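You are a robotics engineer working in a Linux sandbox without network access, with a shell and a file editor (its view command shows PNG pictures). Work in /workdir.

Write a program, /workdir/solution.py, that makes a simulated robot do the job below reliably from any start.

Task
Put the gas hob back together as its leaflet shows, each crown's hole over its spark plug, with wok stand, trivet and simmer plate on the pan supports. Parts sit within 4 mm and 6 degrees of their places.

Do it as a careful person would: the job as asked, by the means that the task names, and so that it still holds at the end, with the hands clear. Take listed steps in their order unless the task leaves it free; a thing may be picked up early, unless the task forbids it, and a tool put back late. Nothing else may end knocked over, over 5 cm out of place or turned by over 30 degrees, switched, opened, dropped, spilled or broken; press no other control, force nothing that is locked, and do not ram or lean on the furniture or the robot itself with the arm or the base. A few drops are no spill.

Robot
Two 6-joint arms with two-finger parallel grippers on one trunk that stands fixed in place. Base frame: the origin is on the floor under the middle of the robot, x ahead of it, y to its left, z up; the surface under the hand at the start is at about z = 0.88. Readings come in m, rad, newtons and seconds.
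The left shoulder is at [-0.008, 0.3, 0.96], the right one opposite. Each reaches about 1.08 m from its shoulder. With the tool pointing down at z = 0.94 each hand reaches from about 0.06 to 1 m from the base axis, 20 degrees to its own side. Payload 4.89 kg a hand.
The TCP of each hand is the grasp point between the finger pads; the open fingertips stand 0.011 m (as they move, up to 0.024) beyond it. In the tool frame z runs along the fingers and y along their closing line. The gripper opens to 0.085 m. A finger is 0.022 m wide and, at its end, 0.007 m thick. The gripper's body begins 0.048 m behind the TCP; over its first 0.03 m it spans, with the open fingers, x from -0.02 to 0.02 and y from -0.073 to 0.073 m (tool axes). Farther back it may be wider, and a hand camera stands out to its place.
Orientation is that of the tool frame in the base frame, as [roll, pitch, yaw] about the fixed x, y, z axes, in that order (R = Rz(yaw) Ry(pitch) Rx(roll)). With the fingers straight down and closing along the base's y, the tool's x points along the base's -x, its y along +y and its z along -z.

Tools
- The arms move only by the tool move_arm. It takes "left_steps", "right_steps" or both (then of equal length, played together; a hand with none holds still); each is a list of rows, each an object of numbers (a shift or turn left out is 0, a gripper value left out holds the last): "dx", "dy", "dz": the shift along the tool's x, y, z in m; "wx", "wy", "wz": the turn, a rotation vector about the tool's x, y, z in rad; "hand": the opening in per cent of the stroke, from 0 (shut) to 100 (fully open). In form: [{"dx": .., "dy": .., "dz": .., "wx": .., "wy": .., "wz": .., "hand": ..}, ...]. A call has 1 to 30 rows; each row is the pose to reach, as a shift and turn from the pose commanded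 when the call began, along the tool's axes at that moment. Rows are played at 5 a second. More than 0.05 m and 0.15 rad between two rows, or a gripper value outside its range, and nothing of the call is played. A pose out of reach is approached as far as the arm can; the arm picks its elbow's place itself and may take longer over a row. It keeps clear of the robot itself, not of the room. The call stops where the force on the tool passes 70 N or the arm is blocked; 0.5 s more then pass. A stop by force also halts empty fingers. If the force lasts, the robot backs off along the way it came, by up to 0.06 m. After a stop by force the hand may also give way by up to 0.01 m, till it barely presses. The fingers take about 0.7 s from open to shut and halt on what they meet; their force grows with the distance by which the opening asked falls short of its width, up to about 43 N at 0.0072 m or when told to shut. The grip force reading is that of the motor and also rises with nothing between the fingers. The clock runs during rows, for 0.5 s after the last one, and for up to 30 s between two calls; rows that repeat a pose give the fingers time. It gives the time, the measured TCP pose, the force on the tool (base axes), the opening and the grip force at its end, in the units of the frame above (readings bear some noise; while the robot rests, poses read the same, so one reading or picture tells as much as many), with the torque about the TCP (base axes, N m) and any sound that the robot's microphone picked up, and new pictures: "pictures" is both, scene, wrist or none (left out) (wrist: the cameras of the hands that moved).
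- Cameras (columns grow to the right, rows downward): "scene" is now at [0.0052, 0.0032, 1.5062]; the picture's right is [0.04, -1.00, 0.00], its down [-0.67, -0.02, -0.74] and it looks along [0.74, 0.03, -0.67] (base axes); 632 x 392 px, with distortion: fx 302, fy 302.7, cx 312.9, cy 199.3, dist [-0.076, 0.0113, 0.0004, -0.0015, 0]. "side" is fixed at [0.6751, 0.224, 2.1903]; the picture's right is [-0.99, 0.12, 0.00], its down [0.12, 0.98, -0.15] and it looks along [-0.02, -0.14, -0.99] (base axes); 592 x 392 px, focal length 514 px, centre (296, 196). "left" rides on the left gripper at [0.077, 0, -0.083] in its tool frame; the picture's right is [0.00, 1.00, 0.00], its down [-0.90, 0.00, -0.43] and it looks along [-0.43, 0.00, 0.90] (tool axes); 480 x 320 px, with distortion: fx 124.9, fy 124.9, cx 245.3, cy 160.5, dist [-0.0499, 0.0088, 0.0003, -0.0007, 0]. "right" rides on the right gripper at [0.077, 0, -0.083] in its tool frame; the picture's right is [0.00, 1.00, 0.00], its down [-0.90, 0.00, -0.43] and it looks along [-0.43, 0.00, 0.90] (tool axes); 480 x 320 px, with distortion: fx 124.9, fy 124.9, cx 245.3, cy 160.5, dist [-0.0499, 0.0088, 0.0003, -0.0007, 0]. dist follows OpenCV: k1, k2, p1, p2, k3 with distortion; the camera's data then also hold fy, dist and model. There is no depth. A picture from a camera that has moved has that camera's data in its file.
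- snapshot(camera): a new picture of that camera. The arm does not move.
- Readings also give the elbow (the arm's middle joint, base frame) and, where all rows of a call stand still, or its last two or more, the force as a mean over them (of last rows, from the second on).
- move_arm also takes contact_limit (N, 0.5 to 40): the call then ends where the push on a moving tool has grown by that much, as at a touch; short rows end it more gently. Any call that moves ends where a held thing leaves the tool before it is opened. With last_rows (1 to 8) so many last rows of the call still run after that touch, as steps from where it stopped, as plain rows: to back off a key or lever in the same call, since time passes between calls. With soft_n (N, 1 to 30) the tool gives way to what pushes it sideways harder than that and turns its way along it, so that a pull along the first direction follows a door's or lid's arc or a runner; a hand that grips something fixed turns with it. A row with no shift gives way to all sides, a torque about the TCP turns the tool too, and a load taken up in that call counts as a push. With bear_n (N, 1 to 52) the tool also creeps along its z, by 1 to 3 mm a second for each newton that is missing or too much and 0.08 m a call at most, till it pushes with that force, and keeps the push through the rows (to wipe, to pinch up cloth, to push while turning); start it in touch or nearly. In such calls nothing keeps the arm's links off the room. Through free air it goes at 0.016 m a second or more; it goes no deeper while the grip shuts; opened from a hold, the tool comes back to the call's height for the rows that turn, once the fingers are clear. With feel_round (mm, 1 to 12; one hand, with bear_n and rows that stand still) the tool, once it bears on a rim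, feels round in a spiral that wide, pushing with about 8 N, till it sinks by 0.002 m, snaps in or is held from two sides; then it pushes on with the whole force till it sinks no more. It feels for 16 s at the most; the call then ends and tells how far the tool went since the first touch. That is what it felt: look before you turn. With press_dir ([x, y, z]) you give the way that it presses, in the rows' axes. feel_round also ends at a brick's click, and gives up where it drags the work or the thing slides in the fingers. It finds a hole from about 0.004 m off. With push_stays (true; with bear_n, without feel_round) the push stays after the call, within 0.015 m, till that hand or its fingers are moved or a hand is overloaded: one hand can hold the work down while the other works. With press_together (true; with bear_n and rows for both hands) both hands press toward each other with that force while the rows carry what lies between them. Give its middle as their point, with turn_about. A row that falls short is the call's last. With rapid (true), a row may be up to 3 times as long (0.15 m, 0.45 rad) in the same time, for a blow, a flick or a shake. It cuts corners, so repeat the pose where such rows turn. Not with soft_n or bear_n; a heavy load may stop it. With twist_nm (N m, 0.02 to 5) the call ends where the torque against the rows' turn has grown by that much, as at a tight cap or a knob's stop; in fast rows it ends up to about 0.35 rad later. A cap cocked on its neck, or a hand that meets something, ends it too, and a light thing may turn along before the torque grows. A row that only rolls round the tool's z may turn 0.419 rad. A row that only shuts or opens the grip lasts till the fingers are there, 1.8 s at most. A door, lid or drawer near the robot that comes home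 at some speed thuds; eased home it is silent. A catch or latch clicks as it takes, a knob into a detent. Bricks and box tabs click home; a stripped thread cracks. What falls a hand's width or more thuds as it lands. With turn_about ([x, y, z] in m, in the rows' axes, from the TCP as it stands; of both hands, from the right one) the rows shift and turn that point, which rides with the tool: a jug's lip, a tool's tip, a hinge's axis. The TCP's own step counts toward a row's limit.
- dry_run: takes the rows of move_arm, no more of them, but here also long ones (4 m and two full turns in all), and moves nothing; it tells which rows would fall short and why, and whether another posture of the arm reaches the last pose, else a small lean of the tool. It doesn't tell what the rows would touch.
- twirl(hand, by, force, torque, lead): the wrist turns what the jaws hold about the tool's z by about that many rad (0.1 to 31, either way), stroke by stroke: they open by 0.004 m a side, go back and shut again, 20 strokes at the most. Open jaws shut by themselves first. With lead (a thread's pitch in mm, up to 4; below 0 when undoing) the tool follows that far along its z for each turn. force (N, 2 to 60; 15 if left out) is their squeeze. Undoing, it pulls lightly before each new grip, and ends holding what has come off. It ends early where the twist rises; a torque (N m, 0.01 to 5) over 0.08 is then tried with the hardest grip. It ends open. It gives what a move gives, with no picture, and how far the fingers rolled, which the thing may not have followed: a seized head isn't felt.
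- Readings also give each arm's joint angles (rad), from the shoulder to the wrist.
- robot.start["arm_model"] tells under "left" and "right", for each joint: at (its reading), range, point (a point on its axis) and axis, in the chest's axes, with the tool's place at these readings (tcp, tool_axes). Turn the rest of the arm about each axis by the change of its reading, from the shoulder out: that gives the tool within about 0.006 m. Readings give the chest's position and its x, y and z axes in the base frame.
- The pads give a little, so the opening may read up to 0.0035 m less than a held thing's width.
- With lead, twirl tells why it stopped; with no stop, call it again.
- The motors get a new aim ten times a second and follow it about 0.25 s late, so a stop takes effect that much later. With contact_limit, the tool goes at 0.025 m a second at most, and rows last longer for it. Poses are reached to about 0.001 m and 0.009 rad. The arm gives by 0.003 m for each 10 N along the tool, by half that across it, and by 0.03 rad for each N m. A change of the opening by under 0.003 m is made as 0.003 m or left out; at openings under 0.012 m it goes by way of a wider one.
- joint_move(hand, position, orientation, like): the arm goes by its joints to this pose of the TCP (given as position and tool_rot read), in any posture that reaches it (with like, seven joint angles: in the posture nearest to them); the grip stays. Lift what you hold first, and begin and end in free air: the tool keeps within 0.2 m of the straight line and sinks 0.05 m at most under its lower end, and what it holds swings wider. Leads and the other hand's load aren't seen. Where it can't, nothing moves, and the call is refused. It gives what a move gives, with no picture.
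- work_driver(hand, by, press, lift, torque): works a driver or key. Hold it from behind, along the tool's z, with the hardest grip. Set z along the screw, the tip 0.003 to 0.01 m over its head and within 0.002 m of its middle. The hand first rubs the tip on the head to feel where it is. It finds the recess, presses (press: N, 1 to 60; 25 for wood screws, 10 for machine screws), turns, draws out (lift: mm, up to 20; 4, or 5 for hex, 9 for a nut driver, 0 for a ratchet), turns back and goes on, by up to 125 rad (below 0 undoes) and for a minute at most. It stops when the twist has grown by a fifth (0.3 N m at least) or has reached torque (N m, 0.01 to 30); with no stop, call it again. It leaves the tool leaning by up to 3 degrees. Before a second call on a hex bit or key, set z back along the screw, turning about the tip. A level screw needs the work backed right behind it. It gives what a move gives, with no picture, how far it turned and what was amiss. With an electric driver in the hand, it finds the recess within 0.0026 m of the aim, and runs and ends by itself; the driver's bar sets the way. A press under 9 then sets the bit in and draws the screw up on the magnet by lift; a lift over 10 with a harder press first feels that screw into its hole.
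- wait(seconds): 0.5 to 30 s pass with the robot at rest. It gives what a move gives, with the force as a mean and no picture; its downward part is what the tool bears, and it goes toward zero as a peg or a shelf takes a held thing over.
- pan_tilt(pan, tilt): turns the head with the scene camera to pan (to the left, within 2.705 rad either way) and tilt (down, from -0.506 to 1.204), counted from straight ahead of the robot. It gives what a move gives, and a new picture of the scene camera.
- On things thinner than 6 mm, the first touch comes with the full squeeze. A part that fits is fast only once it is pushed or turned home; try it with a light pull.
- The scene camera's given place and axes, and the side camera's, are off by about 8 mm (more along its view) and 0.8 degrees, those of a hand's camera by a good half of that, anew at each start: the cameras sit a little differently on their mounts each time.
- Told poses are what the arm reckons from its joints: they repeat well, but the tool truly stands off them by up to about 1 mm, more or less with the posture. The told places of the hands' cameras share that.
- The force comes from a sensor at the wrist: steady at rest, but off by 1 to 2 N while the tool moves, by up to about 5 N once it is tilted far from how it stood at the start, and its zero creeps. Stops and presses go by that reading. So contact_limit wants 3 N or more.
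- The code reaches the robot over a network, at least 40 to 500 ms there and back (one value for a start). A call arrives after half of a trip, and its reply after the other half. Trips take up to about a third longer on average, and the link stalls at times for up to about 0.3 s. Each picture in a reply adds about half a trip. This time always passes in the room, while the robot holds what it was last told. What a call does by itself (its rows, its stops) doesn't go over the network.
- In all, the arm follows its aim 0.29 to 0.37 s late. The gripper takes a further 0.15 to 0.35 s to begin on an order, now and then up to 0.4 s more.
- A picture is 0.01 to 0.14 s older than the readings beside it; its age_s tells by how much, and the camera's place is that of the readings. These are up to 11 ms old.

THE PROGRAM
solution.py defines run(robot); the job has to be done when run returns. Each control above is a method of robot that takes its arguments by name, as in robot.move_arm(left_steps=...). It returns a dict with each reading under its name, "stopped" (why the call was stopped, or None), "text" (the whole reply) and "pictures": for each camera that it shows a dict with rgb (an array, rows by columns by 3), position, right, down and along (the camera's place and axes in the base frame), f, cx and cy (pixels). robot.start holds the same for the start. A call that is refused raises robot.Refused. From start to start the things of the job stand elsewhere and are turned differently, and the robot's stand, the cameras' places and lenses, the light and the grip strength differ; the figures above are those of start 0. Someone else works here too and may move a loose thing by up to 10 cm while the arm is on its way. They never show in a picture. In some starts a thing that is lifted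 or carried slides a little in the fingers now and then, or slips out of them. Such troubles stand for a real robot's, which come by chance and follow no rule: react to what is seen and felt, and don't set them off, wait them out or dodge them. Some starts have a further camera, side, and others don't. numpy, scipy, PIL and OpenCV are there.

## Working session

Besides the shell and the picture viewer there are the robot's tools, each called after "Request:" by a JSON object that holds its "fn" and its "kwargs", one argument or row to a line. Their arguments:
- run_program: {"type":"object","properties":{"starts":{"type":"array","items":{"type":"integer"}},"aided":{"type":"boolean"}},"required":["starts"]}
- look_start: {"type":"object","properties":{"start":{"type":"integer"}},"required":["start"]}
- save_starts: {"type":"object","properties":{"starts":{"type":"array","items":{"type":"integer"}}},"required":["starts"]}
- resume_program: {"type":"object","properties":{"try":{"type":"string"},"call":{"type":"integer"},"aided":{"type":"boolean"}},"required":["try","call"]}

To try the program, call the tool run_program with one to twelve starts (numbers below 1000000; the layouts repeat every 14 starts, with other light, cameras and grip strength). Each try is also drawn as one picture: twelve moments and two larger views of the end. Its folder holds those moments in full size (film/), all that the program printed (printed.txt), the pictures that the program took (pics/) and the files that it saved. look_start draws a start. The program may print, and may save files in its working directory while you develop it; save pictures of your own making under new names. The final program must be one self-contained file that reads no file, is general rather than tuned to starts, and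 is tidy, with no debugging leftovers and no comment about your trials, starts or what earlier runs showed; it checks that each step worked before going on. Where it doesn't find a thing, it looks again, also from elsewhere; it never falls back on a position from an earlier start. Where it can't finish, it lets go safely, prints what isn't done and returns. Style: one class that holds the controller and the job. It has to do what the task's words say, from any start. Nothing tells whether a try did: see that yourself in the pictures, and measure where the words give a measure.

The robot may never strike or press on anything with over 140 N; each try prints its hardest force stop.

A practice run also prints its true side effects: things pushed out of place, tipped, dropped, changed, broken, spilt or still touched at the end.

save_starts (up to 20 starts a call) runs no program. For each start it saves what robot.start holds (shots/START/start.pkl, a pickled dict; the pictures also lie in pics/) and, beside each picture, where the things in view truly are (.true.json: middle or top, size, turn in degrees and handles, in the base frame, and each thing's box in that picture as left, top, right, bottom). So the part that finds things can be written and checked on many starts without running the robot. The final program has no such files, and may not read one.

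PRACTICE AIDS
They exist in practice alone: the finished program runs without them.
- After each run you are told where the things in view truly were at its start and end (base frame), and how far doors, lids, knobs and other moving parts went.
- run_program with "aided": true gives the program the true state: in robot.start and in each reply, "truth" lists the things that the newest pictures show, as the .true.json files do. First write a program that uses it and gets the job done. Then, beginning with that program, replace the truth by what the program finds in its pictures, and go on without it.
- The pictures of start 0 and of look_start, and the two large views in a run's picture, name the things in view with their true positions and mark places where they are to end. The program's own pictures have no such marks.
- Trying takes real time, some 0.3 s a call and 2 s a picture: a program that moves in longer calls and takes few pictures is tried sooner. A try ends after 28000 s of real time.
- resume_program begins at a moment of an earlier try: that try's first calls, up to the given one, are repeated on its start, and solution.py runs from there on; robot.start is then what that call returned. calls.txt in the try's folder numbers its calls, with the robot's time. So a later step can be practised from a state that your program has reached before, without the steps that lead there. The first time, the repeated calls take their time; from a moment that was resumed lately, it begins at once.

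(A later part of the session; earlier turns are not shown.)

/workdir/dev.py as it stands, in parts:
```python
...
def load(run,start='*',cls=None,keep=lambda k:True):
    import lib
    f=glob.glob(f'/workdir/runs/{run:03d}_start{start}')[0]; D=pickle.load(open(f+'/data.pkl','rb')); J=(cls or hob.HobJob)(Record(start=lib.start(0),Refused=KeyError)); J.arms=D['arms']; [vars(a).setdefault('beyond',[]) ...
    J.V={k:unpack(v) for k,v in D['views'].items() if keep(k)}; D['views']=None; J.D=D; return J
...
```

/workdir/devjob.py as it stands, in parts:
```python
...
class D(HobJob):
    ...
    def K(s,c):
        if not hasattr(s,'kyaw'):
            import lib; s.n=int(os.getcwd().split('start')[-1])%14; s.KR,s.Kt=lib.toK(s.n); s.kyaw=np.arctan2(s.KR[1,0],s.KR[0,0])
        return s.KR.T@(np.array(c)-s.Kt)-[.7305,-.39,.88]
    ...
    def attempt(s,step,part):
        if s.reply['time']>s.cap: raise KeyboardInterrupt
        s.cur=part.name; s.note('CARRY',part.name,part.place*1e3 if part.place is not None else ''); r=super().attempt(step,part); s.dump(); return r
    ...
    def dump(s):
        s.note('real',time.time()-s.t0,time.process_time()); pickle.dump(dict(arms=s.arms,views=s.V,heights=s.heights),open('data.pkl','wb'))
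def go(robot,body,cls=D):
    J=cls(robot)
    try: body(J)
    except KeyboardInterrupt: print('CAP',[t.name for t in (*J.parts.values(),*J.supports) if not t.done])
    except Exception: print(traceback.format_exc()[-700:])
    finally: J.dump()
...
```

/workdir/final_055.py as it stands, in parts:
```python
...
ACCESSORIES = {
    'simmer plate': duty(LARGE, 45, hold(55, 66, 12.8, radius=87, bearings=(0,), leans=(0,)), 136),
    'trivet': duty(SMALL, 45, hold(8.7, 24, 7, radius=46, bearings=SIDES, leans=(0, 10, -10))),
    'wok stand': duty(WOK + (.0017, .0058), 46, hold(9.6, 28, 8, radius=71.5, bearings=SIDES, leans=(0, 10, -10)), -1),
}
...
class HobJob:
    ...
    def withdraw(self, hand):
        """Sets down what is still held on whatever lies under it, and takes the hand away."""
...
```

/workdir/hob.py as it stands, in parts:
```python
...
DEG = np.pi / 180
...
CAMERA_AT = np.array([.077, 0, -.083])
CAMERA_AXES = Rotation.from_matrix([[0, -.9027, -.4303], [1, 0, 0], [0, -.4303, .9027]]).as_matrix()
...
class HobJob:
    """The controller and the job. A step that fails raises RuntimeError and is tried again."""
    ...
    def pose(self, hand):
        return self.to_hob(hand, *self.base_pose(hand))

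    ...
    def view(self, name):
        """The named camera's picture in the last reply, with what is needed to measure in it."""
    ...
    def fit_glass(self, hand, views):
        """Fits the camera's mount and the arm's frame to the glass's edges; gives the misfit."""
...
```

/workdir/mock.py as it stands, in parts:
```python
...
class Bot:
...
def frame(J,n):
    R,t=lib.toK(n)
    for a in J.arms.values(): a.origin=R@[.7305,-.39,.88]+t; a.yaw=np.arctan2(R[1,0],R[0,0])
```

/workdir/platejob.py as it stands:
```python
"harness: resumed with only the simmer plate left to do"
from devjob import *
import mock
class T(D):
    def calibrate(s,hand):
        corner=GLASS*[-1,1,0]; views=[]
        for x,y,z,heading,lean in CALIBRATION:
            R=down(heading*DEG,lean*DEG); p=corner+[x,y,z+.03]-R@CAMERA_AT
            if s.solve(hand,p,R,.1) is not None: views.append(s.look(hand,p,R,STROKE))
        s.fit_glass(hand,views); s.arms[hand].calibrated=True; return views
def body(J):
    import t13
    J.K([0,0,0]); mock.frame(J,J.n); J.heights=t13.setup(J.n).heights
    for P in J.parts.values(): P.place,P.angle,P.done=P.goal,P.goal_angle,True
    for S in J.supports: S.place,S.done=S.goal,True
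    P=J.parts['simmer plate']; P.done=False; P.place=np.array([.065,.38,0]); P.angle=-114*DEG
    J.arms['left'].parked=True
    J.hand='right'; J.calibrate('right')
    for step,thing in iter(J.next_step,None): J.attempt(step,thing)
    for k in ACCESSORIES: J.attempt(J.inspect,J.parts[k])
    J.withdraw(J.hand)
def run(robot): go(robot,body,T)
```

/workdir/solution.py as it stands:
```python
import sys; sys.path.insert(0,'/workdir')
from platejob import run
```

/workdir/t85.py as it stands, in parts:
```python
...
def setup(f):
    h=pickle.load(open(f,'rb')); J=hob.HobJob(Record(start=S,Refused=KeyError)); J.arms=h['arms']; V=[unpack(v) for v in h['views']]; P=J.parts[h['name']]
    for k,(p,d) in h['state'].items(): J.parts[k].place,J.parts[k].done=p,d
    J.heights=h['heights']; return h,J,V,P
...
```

Request:
{"fn": "resume_program", "kwargs": {
  "try": "057_start1025",
  "call": 450,
  "aided": true
}}

```text
start 1025: the program ran to its end; ended at 1593 s after 107 calls; force stops 0; side effects: none; picture: runs/061_start1025/film.png
truly, at the start (base frame, m): medium burner crown middle [0.918, 0.2, 0.889], turned -25.0 degrees; medium burner cap middle [0.809, 0.038, 0.882], turned -90.0 degrees; wok burner crown middle [0.577, 0.379, 0.891], turned -72.0 degrees; wok centre cap middle [0.574, 0.165, 0.882], turned -90.0 degrees; wok burner ring middle [0.577, 0.077, 0.883], turned -90.0 degrees; large burner crown middle [0.795, 0.193, 0.889], turned -153.0 degrees; large burner cap middle [0.722, 0.067, 0.882], turned -90.0 degrees; small burner crown middle [0.552, 0.238, 0.89], turned 2.0 degrees; small burner cap middle [0.839, 0.098, 0.882], turned -90.0 degrees; left pan support middle [1.031, -0.18, 1.077], turned -89.0 degrees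; right pan support middle [1.031, -0.461, 1.078], turned -90.0 degrees; wok stand middle [0.361, 0.353, 0.901], turned -81.0 degrees; brass trivet middle [0.436, 0.096, 0.888], turned -91.0 degrees; simmer plate middle [0.351, 0.171, 0.89], turned 131.0 degrees; hood fan switch middle [0.614, -0.226, 1.609], slid to 0.0 (shut 0.0, open 0.028); hood light switch middle [0.614, -0.326, 1.609], slid to 0.0 (shut 0.0, open 0.028)
truly, at the end (base frame, m): medium burner cap middle [0.855, -0.14, 0.91], turned -90.0 degrees; wok burner crown middle [0.656, -0.127, 0.904], turned -88.0 degrees; wok centre cap middle [0.655, -0.127, 0.916], turned -61.0 degrees; wok burner ring middle [0.656, -0.127, 0.916], turned -89.0 degrees; large burner cap middle [0.854, -0.451, 0.91], turned -93.0 degrees; small burner cap middle [0.654, -0.452, 0.908], turned -91.0 degrees; left pan support middle [0.755, -0.168, 0.909], turned -91.0 degrees; right pan support middle [0.754, -0.452, 0.907], turned -90.0 degrees; wok stand middle [0.657, -0.121, 0.947], turned -91.0 degrees; brass trivet middle [0.654, -0.453, 0.933], turned -90.0 degrees; simmer plate middle [0.562, 0.134, 0.89], turned -88.0 degrees; soap bar middle [0.66, 0.243, 0.893], turned -36.0 degrees; steel wool scourer middle [0.786, 0.282, 0.896]; scouring sponge middle [0.774, 0.376, 0.89]; hob leaflet middle [0.524, 0.615, 1.014], turned -12.0 degrees
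truly, parts that move: hood fan switch slides from 0 (shut) to 28 (open) mm: 0 at the start, 0 to 0 on the way, 0 at the end; hood light switch slides from 0 (shut) to 28 (open) mm: 0 at the start, 0 to 0 on the way, 0 at the end; medium burner knob turns from 0 (shut) to 270 (open) degrees: 0 at the start, 0 to 0 on the way, 0 at the end; wok burner knob turns from 0 (shut) to 270 (open) degrees: 0 at the start, 0 to 0 on the way, 0 at the end; large burner knob turns from 0 (shut) to 270 (open) degrees: 0 at the start, 0 to 0 on the way, 0 at the end; small burner knob turns from 0 (shut) to 270 (open) degrees: 0 at the start, 0 to 0 on the way, 0 at the end; top pan unit pan drawer slides from 0 (shut) to 475 (open) mm: 0 at the start, 0 to 0 on the way, 0 at the end; gas cock turns from 90 (shut) to 0 (open) degrees: 90 at the start, 90 to 90 on the way, 90 at the end
Setback with the simmer plate at 1284 s: the simmer plate has been moved
Setback with the simmer plate at 1311 s: the simmer plate is not in the fingers
Setback with the simmer plate at 1478 s: the simmer plate has been moved
Setback with the simmer plate at 1492 s: the simmer plate has been moved
Setback with the simmer plate at 1504 s: the simmer plate has been moved
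Setback with the simmer plate at 1518 s: the simmer plate has been moved
Setback with the simmer plate at 1530 s: the simmer plate has been moved
Setback with the simmer plate at 1543 s: the simmer plate has been moved
Setback with the simmer plate at 1556 s: the simmer plate has been moved
Setback with the simmer plate at 1568 s: the simmer plate has been moved
Setback with the simmer plate at 1580 s: the simmer plate has been moved
~~^^^^^^^^^^^^
  File "/workdir/devjob.py", line 32, in attempt
    s.cur=part.name; s.note('CARRY',part.name,part.place*1e3 if part.place is not None else ''); r=super().attempt(step,part); s.dump(); return r
                                                                                                   ~~~~~~~~~~~~~~~^^^^^^^^^^^
  File "/workdir/hob.py", line 1662, in attempt
    return step(thing)
  File "/workdir/hob.py", line 1310, in carry
    way = self.way = self.approach(part, view)
                     ~~~~~~~~~~~~~^^^^^^^^^^^^
  File "/workdir/hob.py", line 1171, in approach
    raise RuntimeError(f'the {part.name} has been moved')
RuntimeError: the simmer plate has been moved
```

```bash
cd /workdir && cp final_055.py solution.py && grep -v "look_down\|look/" runs/061*/log.txt | cut -c1-170 | head -90
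```

```text
1250 r look (-81.5 303.4 148.0) dz-0.5 w84.7 F(0 0 -0)  
1254 r look (-151.6 210.7 207.2) dz0.2 w84.7 F(0 0 -0)  
1257 r look (-164.5 160.8 140.1) dz0.3 w84.7 F(0 -1 1)  
1259 r look (-155.3 247.7 116.7) dz-0.3 w84.7 F(0 -0 0)  
1261 r look (-37.6 138.0 225.0) dz-0.7 w84.7 F(1 1 -1)  
1264 r look (-134.1 275.5 209.9) dz0.1 w84.7 F(-0 0 -1)  
1267 r look (-162.1 325.5 117.4) dz0.4 w84.7 F(0 1 -0)  
1269 r look (-174.7 301.6 155.0) dz0.1 w84.7 F(-0 -0 0)  
1269 ## cal right 7 0.19 (7.4 -2.1 0.0) 0.70 | 
1269 ## CARRY simmer plate (65.0 380.0 0.0) | (64.5 365.0 10.0) y22 t0
1275 r measure/look_at/travel (-1.8 419.0 77.4) dz-0.6 w84.7 F(0 0 -1) (64.5 365.0 10.0) y22 t0 
1283 r approach/travel (33.5 298.8 94.1) dz-0.2 w66.1 F(0 0 -0) (64.5 365.0 10.0) y22 t0 
1284 r approach/travel (32.3 300.2 49.6) dz-0.4 w66.1 F(-1 0 -0) (64.5 365.0 10.0) y22 t0 
1284 ## TROUBLE the simmer plate has been moved | (64.5 365.0 10.0) y22 t0
1286 r recover (32.3 300.2 49.6) dz0.0 w74.1 F(-1 0 -0) (64.5 365.0 10.0) y22 t0 
1288 r recover/slip_off (32.5 300.2 80.2) dz0.6 w74.1 F(0 0 -1) (64.5 365.0 10.0) y22 t0 
1288 ## real 46.89 7.14 | (64.5 365.0 10.0) y22 t0
1288 ## CARRY simmer plate (65.8 380.6 0.0) | (64.5 365.0 10.0) y22 t0
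1294 r measure/look_at/travel (66.0 303.3 77.5) dz-0.5 w84.7 F(0 0 -1) (64.5 365.0 10.0) y22 t0 
1302 r approach/travel (36.9 309.5 54.7) dz0.2 w31.9 F(1 0 -0) (64.5 365.0 10.0) y22 t0 
1302 ## take right cost 2.19 lean 0.00 seen (65.3 375.8 0.0) 246.93 to (123.6 -162.0 45.0) -110.93 | (64.5 365.0 10.0) y22 t0
1303 r take (36.6 308.2 39.0) dz-0.5 w31.9 F(0 -0 -0) (64.5 365.0 10.0) y22 t0 
1304 r descend/<genexpr>/touch (36.7 309.3 37.9) dz0.6 w31.9 F(0 0 0) (64.5 365.0 10.0) y22 t0 
1306 r take/grip (36.6 309.2 37.9) dz0.6 w17.9 F(-0 0 0) (63.5 366.0 10.0) y23 t0 
1308 r take (36.3 308.9 50.3) dz0.4 w17.9 F(-0 1 -3) (63.5 365.0 22.0) y23 t0 
1311 r put/travel/rise (36.8 309.1 146.9) dz-7.5 w0.0 F(0 0 -0) (60.5 360.0 10.0) y24 t0 stopped in row 7 (right hand): the held thing left the tool; the commanded pose i
1311 ## TROUBLE the simmer plate is not in the fingers | (60.5 360.0 10.0) y24 t0
1313 r recover (36.7 309.2 147.4) dz0.5 w8.0 F(0 0 0) (60.5 360.0 10.0) y24 t0 
1314 r recover/slip_off (36.7 309.2 146.4) dz-0.5 w8.0 F(0 0 -1) (60.5 360.0 10.0) y24 t0 
1314 ## real 88.72 13.18 | (60.5 360.0 10.0) y24 t0
1314 ## CARRY simmer plate (64.8 376.0 0.0) | (60.5 360.0 10.0) y24 t0
1319 r use/park/travel (-391.4 -303.7 240.6) dz0.6 w8.0 F(0 0 -0) (60.5 360.0 10.0) y24 t0 
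1324 l hand_for/use/travel (-250.7 299.9 249.8) dz-0.2 w85.1 F(0 1 -1) (60.5 360.0 10.0) y24 t0 
1329 l hand_for/use/look (-268.2 230.0 117.7) dz0.7 w85.1 F(1 0 -0) (60.5 360.0 10.0) y24 t0 
1332 l hand_for/use/look (-152.0 210.6 206.7) dz-0.3 w85.1 F(0 1 -1) (60.5 360.0 10.0) y24 t0 
1335 l hand_for/use/look (-164.6 160.2 139.0) dz-0.8 w85.1 F(0 0 -1) (60.5 360.0 10.0) y24 t0 
1337 l hand_for/use/look (-154.6 248.3 117.4) dz0.4 w85.1 F(1 -0 -1) (60.5 360.0 10.0) y24 t0 
1340 l hand_for/use/look (-134.4 276.1 209.9) dz0.1 w85.1 F(1 -1 -2) (60.5 360.0 10.0) y24 t0 
1342 l hand_for/use/look (-161.3 324.8 117.1) dz0.1 w85.1 F(-0 0 -1) (60.5 360.0 10.0) y24 t0 
1345 l hand_for/use/look (-176.3 301.7 155.2) dz0.3 w85.1 F(1 0 -1) (60.5 360.0 10.0) y24 t0 
1345 ## cal left 7 0.19 (0.1 -2.6 0.0) -0.34 | (60.5 360.0 10.0) y24 t0
1349 l hunt/look_at/travel (-18.2 424.8 145.3) dz-0.5 w85.1 F(0 0 -0) (60.5 360.0 10.0) y24 t0 
1352 l locate/hunt/travel (-41.1 345.9 124.8) dz0.5 w85.1 F(-0 0 0) (60.5 360.0 10.0) y24 t0 
1354 l locate/hunt/travel (49.1 387.3 108.3) dz-0.8 w85.1 F(0 0 -2) (60.5 360.0 10.0) y24 t0 
1357 l locate/hunt/travel (39.3 486.1 124.6) dz0.4 w85.1 F(0 1 -0) (60.5 360.0 10.0) y24 t0 
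1357 ## hunt 0.32 (65.6 373.5 1.5) (3.7 6.1 0.0) 244.50 from (64.8 376.0 0.0) | (60.5 360.0 10.0) y24 t0
1363 l measure/look_at/travel (-18.0 421.6 101.0) dz0.2 w85.1 F(0 0 -1) (60.5 360.0 10.0) y24 t0 
1363 ## real 155.80 23.43 | (60.5 360.0 10.0) y24 t0
1363 ## CARRY simmer plate (62.1 375.0 0.0) | (60.5 360.0 10.0) y24 t0
1371 l use/park/travel (-385.3 910.7 419.8) dz-0.2 w85.1 F(1 -0 -1) (60.5 360.0 10.0) y24 t0 
1378 r measure/look_at/travel (-28.7 349.2 101.4) dz0.6 w84.7 F(1 1 0) (60.5 360.0 10.0) y24 t0 
1385 r approach/travel (-11.7 337.3 89.0) dz0.5 w31.9 F(1 0 -0) (60.5 360.0 10.0) y24 t0 
1390 r approach/travel (32.9 305.5 54.3) dz-0.2 w31.9 F(0 -0 0) (60.5 360.0 10.0) y24 t0 
1390 ## take right cost 2.20 lean 0.00 seen (59.6 373.5 0.0) 249.00 to (123.6 -162.0 45.0) -113.00 | (60.5 360.0 10.0) y24 t0
1392 r take (33.9 305.7 39.8) dz0.3 w31.9 F(1 0 -0) (60.5 360.0 10.0) y24 t0 
1393 r descend/<genexpr>/touch (32.9 305.4 37.4) dz0.1 w31.9 F(0 0 0) (60.5 360.0 10.0) y24 t0 
1395 r take/grip (32.9 305.4 37.5) dz0.2 w17.9 F(0 0 -0) (56.5 361.0 10.0) y25 t0 
1396 r take (32.7 305.0 48.9) dz-0.6 w17.9 F(0 0 -2) (56.5 360.0 22.0) y25 t0 
1400 r put/travel/rise (32.5 304.5 141.9) dz-0.2 w17.9 F(-0 -0 -2) (57.5 360.0 115.0) y24 t1 
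1406 r put/travel (149.7 -16.3 112.2) dz2.0 w17.9 F(-0 1 -2) (117.5 30.0 85.0) y85 t0 
1412 r put/travel (73.2 -111.0 104.1) dz1.6 w17.9 F(0 0 -2) (125.5 -153.0 72.0) y-88 t4 
1414 r put (71.0 -111.0 100.0) dz-0.5 w17.9 F(0 0 -2) (123.5 -152.0 68.0) y-88 t4 
1416 r put/touch (71.2 -111.6 90.4) dz15.9 w17.9 F(1 0 -2) (124.5 -154.0 60.0) y-88 t2 TOUCH
1418 r put/let_go/grip (71.2 -111.7 90.5) dz0.1 w32.3 F(1 -0 -0) (123.5 -154.0 60.0) y-88 t2 
1420 r put/let_go/slip_off (71.4 -111.4 115.5) dz0.1 w32.3 F(1 0 -0) (123.5 -154.0 60.0) y-88 t2 
1420 ## real 246.11 30.02 | (123.5 -154.0 60.0) y-88 t2
1420 ## CARRY simmer plate (123.6 -162.0 45.0) | (123.5 -154.0 60.0) y-88 t2
1423 r hunt/look_at/travel (55.8 -94.3 145.4) dz-0.4 w85.1 F(0 1 -2) (123.5 -154.0 60.0) y-88 t1 
1425 r locate/hunt/travel (17.5 -165.3 124.7) dz0.2 w85.1 F(0 0 0) (123.5 -154.0 60.0) y-88 t1 
1428 r locate/hunt/travel (115.3 -150.2 108.5) dz-0.2 w85.1 F(0 0 -0) (123.5 -154.0 60.0) y-88 t1 
1431 r locate/hunt/travel (131.6 -52.4 123.9) dz-0.0 w85.1 F(0 -0 -1) (123.5 -154.0 60.0) y-88 t1 
1431 ## hunt 0.59 (123.9 -160.5 49.0) (0.0 -0.8 0.0) 136.50 from (123.6 -162.0 45.0) | (123.5 -154.0 60.0) y-88 t1
1438 r rescue/approach/travel (60.4 -101.2 98.2) dz0.1 w66.5 F(0 -0 -0) (123.5 -154.0 60.0) y-88 t1 
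1438 ## take right cost 0.31 lean 0.00 seen (123.9 -160.5 49.0) 136.50 to (-160.0 420.0 0.0) 0.00 | (123.5 -154.0 60.0) y-88 t1
1440 r rescue/take (60.3 -100.2 86.0) dz-0.1 w66.5 F(0 0 -0) (123.5 -154.0 60.0) y-88 t1 
1442 r rescue/take/touch (60.3 -100.4 77.3) dz2.6 w66.5 F(-0 -0 1) (122.5 -154.0 61.0) y-88 t6 TOUCH
1443 r rescue/take (60.5 -100.4 80.6) dz0.1 w66.5 F(0 0 0) (123.5 -154.0 60.0) y-88 t1 
1445 r rescue/take/grip (60.4 -100.5 80.6) dz0.1 w55.1 F(-0 1 1) (122.5 -154.0 61.0) y-88 t5 
1447 r rescue/take (60.1 -100.0 92.6) dz0.0 w55.1 F(0 -0 -3) (122.5 -154.0 72.0) y-88 t5 
1449 r put/travel/rise (59.8 -100.0 105.2) dz-0.3 w55.1 F(0 -0 -3) (122.5 -154.0 85.0) y-88 t5 
1454 r rescue/put/travel (-69.9 209.0 138.7) dz-1.5 w55.1 F(1 0 -2) (-11.5 154.0 119.0) y-88 t5 
1460 r rescue/put/travel (-222.6 479.2 82.5) dz-3.0 w55.1 F(0 0 -2) (-167.5 422.0 62.0) y-88 t4 
1462 r rescue/put/travel (-223.4 480.2 52.8) dz0.3 w55.1 F(-0 0 -2) (-168.5 423.0 32.0) y-88 t4 
1463 r rescue/put (-223.5 479.2 50.6) dz0.1 w55.1 F(0 0 -2) (-168.5 422.0 30.0) y-88 t4 
1465 r rescue/put/touch (-223.0 480.5 34.1) dz9.6 w55.1 F(0 1 -2) (-168.5 423.0 13.0) y-88 t3 TOUCH
1467 r put/let_go/grip (-223.0 480.5 34.2) dz0.1 w66.5 F(1 0 -1) (-168.5 424.0 10.0) y-88 t0 
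1470 r put/let_go/slip_off (-222.9 480.4 59.4) dz0.3 w66.5 F(-0 1 -1) (-168.5 424.0 10.0) y-88 t0 
1470 ## real 323.49 39.52 | (-168.5 424.0 10.0) y-88 t0
1470 ## CARRY simmer plate (-160.0 420.0 0.0) | (-168.5 424.0 10.0) y-88 t0
1475 r measure/look_at/travel (-92.2 487.4 101.4) dz0.6 w85.1 F(-1 -0 -1) (-168.5 424.0 10.0) y-88 t0 
```

```bash
cd /workdir && ls runs/057_start1025/pics | head -70 | tr '\n' ' '; echo; cat runs/057_start1025/pics/$(ls runs/057_start1025/pics | grep json | sed -n 8p); echo; grep -n "    def view" -A22 hob.py; sed -n 564,595p hob.py; grep -n "def __init__" -A28 hob.py | tail -40; sed -n 1,40p runs/057_start1025/calls.txt | tr '\n' ';'
```

```text
000_left.json 000_left.png 000_right.json 000_right.png 000_scene.json 000_scene.png 000_side.json 000_side.png 009_left.json 009_left.png 011_left.json 011_left.png 012_left.json 012_left.png 014_left.json 014_left.png 015_left.json 015_left.png 017_left.json 017_left.png 018_left.json 018_left.png 021_left.json 021_left.png 023_left.json 023_left.png 024_left.json 024_left.png 026_left.json 026_left.png 029_left.json 029_left.png 030_left.json 030_left.png 034_left.json 034_left.png 050_left.json 050_left.png 059_right.json 059_right.png 061_right.json 061_right.png 062_right.json 062_right.png 063_right.json 063_right.png 065_right.json 065_right.png 066_right.json 066_right.png 067_right.json 067_right.png 069_right.json 069_right.png 070_right.json 070_right.png 084_right.json 084_right.png 089_left.json 089_left.png 093_left.json 093_left.png 109_right.json 109_right.png 111_right.json 111_right.png 124_right.json 124_right.png 128_left.json 128_left.png 
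{"position": [0.5085, -0.0428, 1.05], "right": [-0.0016, 1.0, 0.0033], "down": [0.9032, 0.0, 0.4292], "along": [0.4292, 0.0037, -0.9032], "f": 124.9, "cx": 245.3, "cy": 160.5, "fy": 124.9, "dist": [-0.0499, 0.0088, 0.0003, -0.0007, 0], "model": "radial", "age_s": 0.046}
433:    def view(self, name):
434-        """The named camera's picture in the last reply, with what is needed to measure in it."""
435-        picture = self.reply['pictures'][name]
436-        rgb = np.asarray(picture['rgb'], np.float32)
437-        white = .9 * np.percentile(rgb, 90, axis=(0, 1))
438-        view = Record(
439-            rgb=rgb, gray=rgb.mean(2), tone=(rgb / white).min(2).astype(np.float32),
440-            hand=name if name in HANDS else None,
441-            focal=np.array([picture['f'], picture.get('fy', picture['f'])]),
442-            centre=np.array([picture['cx'], picture['cy']]) - .5,
443-            lens=np.array(picture.get('dist', np.zeros(5)), float), free=np.ones(rgb.shape[:2], np.float32))
444-        view.dim = np.sqrt(cv2.GaussianBlur(view.gray, (0, 0), .6) / 255)
445-        if view.hand:
446-            view.pose = self.base_pose(name)
447-            view.free = self.past_the_hand(view, self.width(name))
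448-        else:
449-            axes = np.column_stack([picture[key] for key in ('right', 'down', 'along')])
450-            view.pose = np.array(picture['position'], float), Rotation.from_matrix(axes).as_matrix()
451-        return view
452-
453-    def past_the_hand(self, view, width):
454-        """1 for the pixels of a hand camera that do not show the hand itself, else 0."""
455-        rows, columns = view.gray.shape
    def fit_glass(self, hand, views):
        """Fits the camera's mount and the arm's frame to the glass's edges; gives the misfit."""
        arm = self.arms[hand]
        run = np.linspace(-.96, .96, 50)[:, None]
        outward = np.repeat(toward(np.arange(4) * np.pi / 2), 50, 0)
        outline = (outward + np.tile(run, (4, 1)) * np.cross(UP, outward)) * GLASS

        def settle(x):
            arm.mount, arm.origin, arm.yaw = x[:6], at(x[6:8], arm.origin[2]), x[8]

        def silhouette(view):
            behind = ((outline - self.camera(view)[0]) * outward).sum(1) > 0
            return outline + np.outer(behind, GLASS[2] * UP)

        def misfit(x):
            settle(x)
            parts = [((self.project(view, points) - pixels) * across).sum(1) - x[9]
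                     for view, points, pixels, across in marks]
            return np.concatenate(parts + [x[:6] * 30])

        x = np.r_[arm.mount, arm.origin[:2], arm.yaw, 0]
        for reach in (16, 8, 3, 2):
            marks = []
            for view in views:
                points = silhouette(view)
                pixels, across, found = self.edges(view, points, outward, reach)
                marks.append((view, points[found], pixels[found], across[found]))
            fit = least_squares(misfit, x, loss='cauchy', f_scale=reach / 6, x_scale='jac')
            x = fit.x
            settle(x)
        return np.median(abs(fit.fun)) if len(fit.fun) > 40 * len(views) else np.inf

256:    def __init__(self, robot):
257-        self.robot = robot
258-        self.reply = robot.start
259-        self.troubles = (RuntimeError, robot.Refused)
260-        chest, axes = np.array(self.reply['chest position']), np.array(self.reply['chest axes']).T
261-        self.arms = {}
262-        for hand in HANDS:
263-            model, used = robot.start['arm_model'][hand], [0, 1, 3, 4, 5, 6]
264-            self.arms[hand] = Record(
265-                home=np.array(model['at'])[used], limits=np.array(model['range'])[used],
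266-                points=np.array(model['point'])[used] @ axes.T + chest,
267-                axes=np.array(model['axis'])[used] @ axes.T,
268-                tcp=axes @ model['tcp'] + chest, tool=axes @ np.array(model['tool_axes']).T,
269-                origin=COUNTER * UP, yaw=0., mount=np.zeros(6), calibrated=False, parked=False,
270-                aim=None, behind=None, beyond=[])
271-        self.table = self.grid(MAP_LOW, MAP_HIGH, MAP_PITCH, 0)
272-        self.worktop = (abs(self.table[..., 0] + .06) < .38) & (abs(self.table[..., 1] - .53) < .22)
273-        self.heights = np.zeros(self.worktop.shape)
274-        self.parts = {name: Record(name=name, place=None, angle=0., tilt=np.eye(3), done=False, astray=False,
275-                                   shaken=False, stops=0, failures=0, tried=[], sightings=[],
276-                                   **SHAPES[name], **DUTIES[name])
277-                      for name in SHAPES}
278-        self.supports = [Record(name=name, place=None, angle=0., done=False, failures=0, **SUPPORTS[name])
279-                         for name in SUPPORTS]
280-        self.hand, self.held, self.way = 'right', None, None
281-        self.surveyed = []
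282-
283-    # ------------------------------------------------------------------ kinematics
284-
1 4.1 s move_arm;2 6.9 s move_arm;3 8.4 s move_arm;4 10.1 s move_arm;5 12.9 s move_arm;6 14.2 s move_arm;7 19.5 s move_arm;8 22.4 s move_arm;9 25.0 s move_arm;10 27.6 s move_arm;11 30.1 s move_arm;12 32.7 s move_arm;13 35.3 s move_arm;14 37.5 s move_arm;15 40.5 s move_arm;16 43.5 s move_arm;17 46.4 s move_arm;18 49.4 s move_arm;19 54.4 s move_arm;20 58.5 s move_arm;21 71.2 s move_arm;22 77.4 s move_arm;23 82.1 s move_arm;24 83.3 s move_arm;25 84.8 s move_arm;26 86.9 s move_arm;27 88.8 s move_arm;28 95.1 s move_arm;29 100.2 s move_arm;30 101.3 s move_arm;31 104.6 s move_arm;32 106.7 s move_arm;33 109.0 s move_arm;34 111.5 s move_arm;35 121.8 s move_arm;36 126.3 s move_arm;37 127.8 s move_arm;38 129.5 s move_arm;39 132.1 s move_arm;40 133.4 s move_arm;
```

```bash
cd /workdir && grep -n "CAMERA_A" hob.py | head; grep -n "def base_pose" -A8 hob.py; grep -n "def camera" -A10 hob.py; sed -n 1,22p mock.py; grep -n "def setup" -A16 t13.py
```

```text
27:CAMERA_AT = np.array([.077, 0, -.083])
28:CAMERA_AXES = Rotation.from_matrix([[0, -.9027, -.4303], [1, 0, 0], [0, -.4303, .9027]]).as_matrix()
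458:        rays = np.c_[flat[:, 0], np.ones(len(flat))] @ CAMERA_AXES.T
462:            a, b = (low - .004 - CAMERA_AT) / rays, (high + .004 - CAMERA_AT) / rays
477:            p, R = p + R @ (CAMERA_AT + mount[:3]), R @ CAMERA_AXES @ rot(mount[3:])
610:            p = corner + [x, y, z] - R @ CAMERA_AT
843:            poses = [(eye - R @ CAMERA_AT, R) for R in (down(a * DEG, lean * DEG) for a in headings)]
293:    def base_pose(self, hand):
294-        return (np.array(self.reply[hand + '_position'], float),
295-                Rotation.from_euler('xyz', self.reply[hand + '_tool_rot']).as_matrix())
296-
297-    def pose(self, hand):
298-        return self.to_hob(hand, *self.base_pose(hand))
299-
300-    def width(self, hand):
301-        return self.reply[hand + '_grip_width']
472:    def camera(self, view):
473-        """Where the camera of a view was, and its axes."""
474-        p, R = self.to_hob(view.hand or 'right', *view.pose)
475-        if view.hand:
476-            mount = self.arms[view.hand].mount
477-            p, R = p + R @ (CAMERA_AT + mount[:3]), R @ CAMERA_AXES @ rot(mount[3:])
478-        return p, R
479-
480-    def project(self, view, points):
481-        p, R = self.camera(view)
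482-        seen = (points - p) @ R
"""kinematic stand-in: checks reach, row limits, link heights"""
from dev import *
import lib
class Bot:
    class Refused(Exception): pass
    def __init__(s,n): s.start=lib.start(n%14); s.r=dict(s.start); s.J=HobJob(s); s.n=0; s.t=0; s.low=9; s.log=[]
    def move_arm(s,**kw):
        h='left' if 'left_steps' in kw else 'right'; J=s.J; J.reply=s.r; p0,R0=J.pose(h); rows=kw[h+'_steps']; assert 1<=len(rows)<=30
        pp,Rp=p0,R0; s.r=r=dict(s.r); q0=J.joints(h)
        for x in rows:
            p=p0+R0@[x.get(k,0) for k in('dx','dy','dz')]; R=R0@rot([x.get(k,0) for k in('wx','wy','wz')])
            assert np.linalg.norm(p-pp)<.0501 and np.linalg.norm(rotvec(Rp.T@R))<.1501,('row',np.linalg.norm(p-pp),np.linalg.norm(rotvec(Rp.T@R)))
            q=J.solve(h,p,R)
            if q is None: print('  UNREACH',h,p,R[:,2]); q=q0
            if abs(q-q0).max()>.6: print('  JUMP',h,p,q-q0)
            q0=q; pp,Rp=p,R; s.log.append((h,p,R,q))
            if 'hand' in x: r[h+'_grip_width']=x['hand']*.00085
        pb,Rb=J.to_base(h,p,R); r[h+'_position']=pb; r[h+'_tool_rot']=Rotation.from_matrix(Rb).as_euler('xyz'); r[h+'_joint angles']=np.insert(q,2,0)
        r['stopped']=None; s.n+=1; s.t+=len(rows)*.2+.8; r['time']=s.t; return r
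def frame(J,n):
    R,t=lib.toK(n)
    for a in J.arms.values(): a.origin=R@[.7305,-.39,.88]+t; a.yaw=np.arctan2(R[1,0],R[0,0])
12:def setup(n,cls=HobJob):
13-    J=cls(Bot(n)); frame(J,n); T=truth(n); J.hand='right' if n in(9,12) else 'left'; J.heights=H0.copy()
14-    for a in J.arms.values(): a.calibrated=True
15-    for k,P in J.parts.items():
16-        c,y=T[tn(k)]
17-        if 'simmer' in k: y=y-134*DEG; c=c-.0125*toward(y)
18-        P.place,P.angle=at(c,0),y; J.heights[apart(J.table,c)<P.radius+.02]=0
19-    J.heights[(J.heights<.04)&(J.table[...,0]<-.17)]=0
20-    return J
21-if __name__=='__main__':
22-  for n in map(int,sys.argv[1:]):
23-    J=setup(n); t0=time.time(); out=[]
24-    for names in(CROWNS,CAPS,ACCESSORIES):
25-        parts=[J.parts[k] for k in names]
26-        for it in range(8):
27-            ready=[p for p in parts if not p.done and (not p.after or J.parts[p.after].done)]
28-            if not ready: break
```

```bash
cd /workdir && cat > t90.py <<'E'
"calibration of try 057_start1025 from its own pictures"
from dev import *
import mock, json, glob
from PIL import Image
J=HobJob(mock.Bot(1025)); mock.frame(J,1025%14); D='runs/057_start1025/pics/'
for h,ids in (('left',(9,11,12,14,15,17,18)),('right',(59,61,62,63,65,66,67))):
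    V=[]
    for i in ids:
        c=json.load(open(f'{D}{i:03d}_{h}.json')); c['rgb']=np.array(Image.open(f'{D}{i:03d}_{h}.png').convert('RGB'))
        A=Rotation.from_matrix(np.column_stack([c[k] for k in('right','down','along')])).as_matrix(); R=A@CAMERA_AXES.T
        J.reply={'pictures':{h:c},h+'_position':np.array(c['position'])-R@CAMERA_AT,h+'_tool_rot':Rotation.from_matrix(R).as_euler('xyz'),h+'_grip_width':.085}
        V.append(J.view(h)); print(h,i,np.round(J.pose(h)[0]*1e3))
    a=J.arms[h]; o=a.origin.copy(); y=a.yaw
    print(J.fit_glass(h,V),np.round((a.origin-o)*1e3,1),(a.yaw-y)/DEG,np.round(a.mount*1e3,1))
pickle.dump({h:(a.mount,a.origin,a.yaw) for h,a in J.arms.items()},open('cal1025.pkl','wb'))
E
python t90.py
```

```text
left 9 [-260.  229.   87.]
left 11 [-143.  210.  177.]
left 12 [-155.  159.  110.]
left 14 [-145.  248.   87.]
left 15 [-125.  275.  180.]
left 17 [-153.  325.   88.]
left 18 [-166.  301.  125.]
0.09700750247560364 [ 0.1 -0.5  0. ] 0.05795108762181392 [ 1.   0.4 -2.7 -0.8 -3.3  0.1]
right 59 [-144.  210.  177.]
right 61 [-156.  160.  111.]
right 62 [-146.  248.   89.]
right 63 [-29. 138. 196.]
right 65 [-126.  276.  181.]
right 66 [-153.  325.   88.]
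right 67 [-167.  302.  126.]
0.08293147654770436 [-0.8 -0.2  0. ] -0.029781254427209573 [ 5.9  0.5 -6.3  9.1  2.   4.8]
```

```bash
cd /workdir && cat > platejob.py <<'E'
"harness: resumed with only the simmer plate left to do"
from devjob import *
def body(J):
    import t13
    J.K([0,0,0]); J.heights=t13.setup(J.n).heights
    for h,c in pickle.load(open('/workdir/cal1025.pkl','rb')).items():
        a=J.arms[h]; a.mount,a.origin,a.yaw=c; a.calibrated=True
    for P in J.parts.values(): P.place,P.angle,P.done=P.goal,P.goal_angle,True
    for S in J.supports: S.place,S.done=S.goal,True
    P=J.parts['simmer plate']; P.done=False; P.place=np.array([.065,.38,0]); P.angle=-114*DEG
    J.arms['left'].parked=True; J.hand='right'
    for step,thing in iter(J.next_step,None): J.attempt(step,thing)
    for k in ACCESSORIES: J.attempt(J.inspect,J.parts[k])
    J.withdraw(J.hand)
def run(robot): go(robot,body,D)
E
printf "import sys; sys.path.insert(0,'/workdir')\nfrom platejob import run\n" > solution.py
```

```text
(no output)
```

Request:
{"fn": "resume_program", "kwargs": {
  "try": "057_start1025",
  "call": 450,
  "aided": true
}}

```text
start 1025: the program ran to its end; ended at 1314 s after 26 calls; force stops 0; side effects: none; picture: runs/062_start1025/film.png
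truly, at the start (base frame, m): medium burner crown middle [0.918, 0.2, 0.889], turned -25.0 degrees; medium burner cap middle [0.809, 0.038, 0.882], turned -90.0 degrees; wok burner crown middle [0.577, 0.379, 0.891], turned -72.0 degrees; wok centre cap middle [0.574, 0.165, 0.882], turned -90.0 degrees; wok burner ring middle [0.577, 0.077, 0.883], turned -90.0 degrees; large burner crown middle [0.795, 0.193, 0.889], turned -153.0 degrees; large burner cap middle [0.722, 0.067, 0.882], turned -90.0 degrees; small burner crown middle [0.552, 0.238, 0.89], turned 2.0 degrees; small burner cap middle [0.839, 0.098, 0.882], turned -90.0 degrees; left pan support middle [1.031, -0.18, 1.077], turned -89.0 degrees; right pan support middle [1.031, -0.461, 1.078], turned -90.0 degrees; wok stand middle [0.361, 0.353, 0.901], turned -81.0 degrees; brass trivet middle [0.436, 0.096, 0.888], turned -91.0 degrees; simmer plate middle [0.351, 0.171, 0.89], turned 131.0 degrees; hood fan switch middle [0.614, -0.226, 1.609], slid to 0.0 (shut 0.0, open 0.028); hood light switch middle [0.614, -0.326, 1.609], slid to 0.0 (shut 0.0, open 0.028)
truly, at the end (base frame, m): medium burner cap middle [0.855, -0.14, 0.91], turned -90.0 degrees; wok burner crown middle [0.656, -0.127, 0.904], turned -88.0 degrees; wok centre cap middle [0.655, -0.127, 0.916], turned -61.0 degrees; wok burner ring middle [0.656, -0.127, 0.916], turned -89.0 degrees; large burner crown middle [0.854, -0.453, 0.9], turned -20.0 degrees; large burner cap middle [0.854, -0.451, 0.91], turned -93.0 degrees; small burner crown middle [0.654, -0.453, 0.897], turned -16.0 degrees; small burner cap middle [0.654, -0.452, 0.908], turned -91.0 degrees; left pan support middle [0.755, -0.168, 0.909], turned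 -91.0 degrees; right pan support middle [0.754, -0.452, 0.907], turned -90.0 degrees; wok stand middle [0.657, -0.121, 0.947], turned -91.0 degrees; brass trivet middle [0.654, -0.453, 0.933], turned -90.0 degrees; simmer plate middle [0.845, -0.443, 0.934], turned -89.0 degrees; large burner knob middle [0.533, -0.47, 0.896], turned to 0.0 degrees (shut 0.0, open 270.0); small burner knob middle [0.533, -0.41, 0.896], turned to 0.0 degrees (shut 0.0, open 270.0); hob leaflet middle [0.524, 0.615, 1.014], turned -12.0 degrees
truly, parts that move: hood fan switch slides from 0 (shut) to 28 (open) mm: 0 at the start, 0 to 0 on the way, 0 at the end; hood light switch slides from 0 (shut) to 28 (open) mm: 0 at the start, 0 to 0 on the way, 0 at the end; top pan unit pan drawer slides from 0 (shut) to 475 (open) mm: 0 at the start, 0 to 0 on the way, 0 at the end; medium burner knob turns from 0 (shut) to 270 (open) degrees: 0 at the start, 0 to 0 on the way, 0 at the end; small burner knob turns from 0 (shut) to 270 (open) degrees: 0 at the start, 0 to 0 on the way, 0 at the end; gas cock turns from 90 (shut) to 0 (open) degrees: 90 at the start, 90 to 90 on the way, 90 at the end; kettle lid turns from 0 (shut) to 82 (open) degrees: -0 at the start, -0 to -0 on the way, -0 at the end; large burner knob turns from 0 (shut) to 270 (open) degrees: 0 at the start, 0 to 0 on the way, 0 at the end
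Setback with the simmer plate at 1284 s: the simmer plate does not sit right
Setback with the simmer plate at 1299 s: the simmer plate does not sit right
```

```bash
cd /workdir && cp final_055.py solution.py && cut -c1-170 runs/062*/log.txt; sed -n '/^SHAPES/,/^SEATED/p' src/a_parts.py | grep -n -i -A4 "simmer"; grep -n -A8 "^SEATED" src/a_parts.py
```

```text
1245 ## CARRY simmer plate (65.0 380.0 0.0) | (64.5 365.0 10.0) y22 t0
1250 r measure/look_at/travel (-2.0 418.5 77.5) dz-0.5 w84.7 F(-0 1 -0) (64.5 365.0 10.0) y22 t0 
1256 r approach/travel (41.2 310.2 54.2) dz-0.3 w32.3 F(-0 0 -0) (64.5 365.0 10.0) y22 t0 
1256 ## take right cost 2.19 lean 0.00 seen (70.3 376.8 0.0) 246.57 to (123.6 -162.0 45.0) -110.57 | (64.5 365.0 10.0) y22 t0
1257 r take (41.3 309.4 39.2) dz-0.3 w32.3 F(0 1 0) (64.5 365.0 10.0) y22 t0 
1258 r descend/<genexpr>/touch (41.1 310.1 37.4) dz0.1 w32.3 F(1 1 0) (64.5 365.0 10.0) y22 t0 
1260 r take/grip (41.1 310.0 37.4) dz0.1 w17.9 F(-0 0 -1) (64.5 365.0 10.0) y22 t0 
1262 r take (41.0 309.6 49.2) dz-0.2 w17.9 F(-0 0 -3) (63.5 365.0 21.0) y22 t0 
1266 r put/travel/rise (40.7 310.0 154.5) dz0.3 w17.9 F(0 1 -3) (62.5 365.0 127.0) y22 t0 
1269 r put/travel (30.1 93.9 109.6) dz-0.6 w17.9 F(-0 1 -3) (87.5 106.0 82.0) y-33 t0 
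1273 r put/travel (71.4 -111.3 102.8) dz0.4 w17.9 F(-0 0 -2) (113.5 -152.0 73.0) y-89 t2 
1274 r put (71.4 -111.0 100.3) dz-0.1 w17.9 F(0 1 -2) (113.5 -152.0 70.0) y-89 t2 
1277 r put/touch (71.9 -111.9 84.1) dz9.7 w17.9 F(2 -1 -2) (114.5 -153.0 55.0) y-89 t1 TOUCH
1279 r put/let_go/grip (70.6 -110.6 84.1) dz0.0 w32.3 F(1 1 -0) (114.5 -153.0 54.0) y-89 t1 
1281 r put/let_go/slip_off (72.1 -112.5 109.4) dz0.3 w32.3 F(0 0 0) (114.5 -153.0 54.0) y-89 t1 
1284 r inspect/look_at/travel (148.9 -254.7 145.4) dz-0.4 w85.1 F(0 -0 0) (114.5 -153.0 54.0) y-89 t1 
1284 ## check simmer plate 0.29 (0.5 -0.3) 137.57 | (114.5 -153.0 54.0) y-89 t1
1284 ## TROUBLE the simmer plate does not sit right | (114.5 -153.0 54.0) y-89 t1
1286 r recover (148.9 -254.6 145.5) dz0.1 w85.1 F(0 0 1) (114.5 -153.0 54.0) y-89 t1 
1287 r recover/slip_off (148.9 -254.6 145.5) dz0.1 w85.1 F(0 -0 1) (114.5 -153.0 54.0) y-89 t1 
1287 ## real 54.28 8.82 | (114.5 -153.0 54.0) y-89 t1
1287 ## CARRY simmer plate (123.6 -162.0 45.0) | (114.5 -153.0 54.0) y-89 t1
1289 r hunt/look_at/travel (148.9 -254.6 145.5) dz-0.3 w85.1 F(0 0 0) (114.5 -153.0 54.0) y-89 t1 
1292 r locate/hunt/travel (127.5 -173.2 112.5) dz0.8 w85.1 F(0 0 -0) (114.5 -153.0 54.0) y-89 t1 
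1294 r locate/hunt/travel (65.2 -249.4 127.3) dz-0.1 w85.1 F(-0 1 -0) (114.5 -153.0 54.0) y-89 t1 
1294 ## hunt 0.74 (123.9 -162.0 45.0) (0.0 -1.6 0.0) 135.00 from (123.6 -162.0 45.0) | (114.5 -153.0 54.0) y-89 t1
1294 ## real 66.23 14.13 | (114.5 -153.0 54.0) y-89 t1
1294 ## CARRY simmer plate (123.9 -162.0 45.0) | (114.5 -153.0 54.0) y-89 t1
1299 r inspect/look_at/travel (148.8 -254.5 145.6) dz-0.2 w85.1 F(1 -1 0) (114.5 -153.0 54.0) y-89 t1 
1299 ## check simmer plate 0.29 (0.5 -0.2) 137.00 | (114.5 -153.0 54.0) y-89 t1
1299 ## TROUBLE the simmer plate does not sit right | (114.5 -153.0 54.0) y-89 t1
1300 r recover (148.8 -254.5 145.5) dz-0.1 w85.1 F(0 -0 0) (114.5 -153.0 54.0) y-89 t1 
1302 r recover/slip_off (148.8 -254.5 145.5) dz-0.1 w85.1 F(0 -1 0) (114.5 -153.0 54.0) y-89 t1 
1302 ## real 72.59 14.99 | (114.5 -153.0 54.0) y-89 t1
1302 ## CARRY trivet (-77.0 -162.5 45.0) | (-76.5 -163.0 53.0) y-90 t1
1305 r inspect/look_at/travel (-77.4 -239.9 97.1) dz0.1 w85.1 F(0 0 0) (-76.5 -163.0 53.0) y-90 t1 
1305 ## check trivet 0.49 (1.0 -0.5) 0.00 | (-76.5 -163.0 53.0) y-90 t1
1305 ## real 76.17 15.89 | (-76.5 -163.0 53.0) y-90 t1
1305 ## CARRY wok stand (-73.4 169.1 46.0) | (-73.5 169.0 67.0) y-91 t0
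1309 r inspect/look_at/travel (-34.6 102.0 166.7) dz1.6 w85.1 F(0 1 0) (-73.5 169.0 67.0) y-91 t0 
1309 ## check wok stand 0.55 (0.5 -0.2) 0.43 | (-73.5 169.0 67.0) y-91 t0
1309 ## real 80.04 16.80 | (-73.5 169.0 67.0) y-91 t0
1310 r withdraw/rise (-34.8 101.9 200.1) dz0.1 w85.1 F(-0 1 -1) (-73.5 169.0 67.0) y-91 t0 
1314 r withdraw/park/travel (-379.1 -310.5 237.5) dz-2.5 w85.1 F(1 0 -0) (-73.5 169.0 67.0) y-91 t0 
1314 ## real 84.63 17.36 | (-73.5 169.0 67.0) y-91 t0
22:    'simmer plate': shape(70, 12, (11, 69.3), [(0, 55, .7, 1.05), (55, 66, .7, 1.05)],
23-                          [(r + side, 12, side) for r in (20, 35, 50) for side in (-1, 1)] + [(69.3, 11, 0)],
24-                          [(0, 62, 112, 19, 8.3, 0)], 1, .09, 87),
25-    'wok stand': shape(76.5, 42, (22, 68.5, 76.7), [(0, 40, .7, 2), (60, 68, .45, .9), (82, 90, .7, 2)],
26-                       [(68.5, 23.5, 1), (76.7, 22, 0)],
65:SEATED_SHAPES = {'wok ring': shape(65, 6, (), (), [(35, 3, -1)], sure=.1),
66-                 'wok cap': shape(23.2, 5, (), (), [(23, 1.5, 1)], sure=.16)}
67-# For parts that may lie anywhere: against the black glass, black ones may show lighter as well as darker.
68-DIM_SHAPES = {'wok ring': shape(65, 6, (4, 64.5, 34.5), [(38, 60, 0, .2)], [(64.7, 3.5, 0), (34.5, 4.5, 0)]),
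69-              'simmer plate': {**SHAPES['simmer plate'], 'tones': [(0, 55, .3, 2)]},
70-              **{name: cap_shape(1e3 * SHAPES[name]['radius'], 3.5, 0) for name in SHAPES if 'cap' in name}}
71-
72-
73-def hold(width, opening, tip, squeeze=0, release=None, radius=0, bearings=range(0, 360, 10),
```

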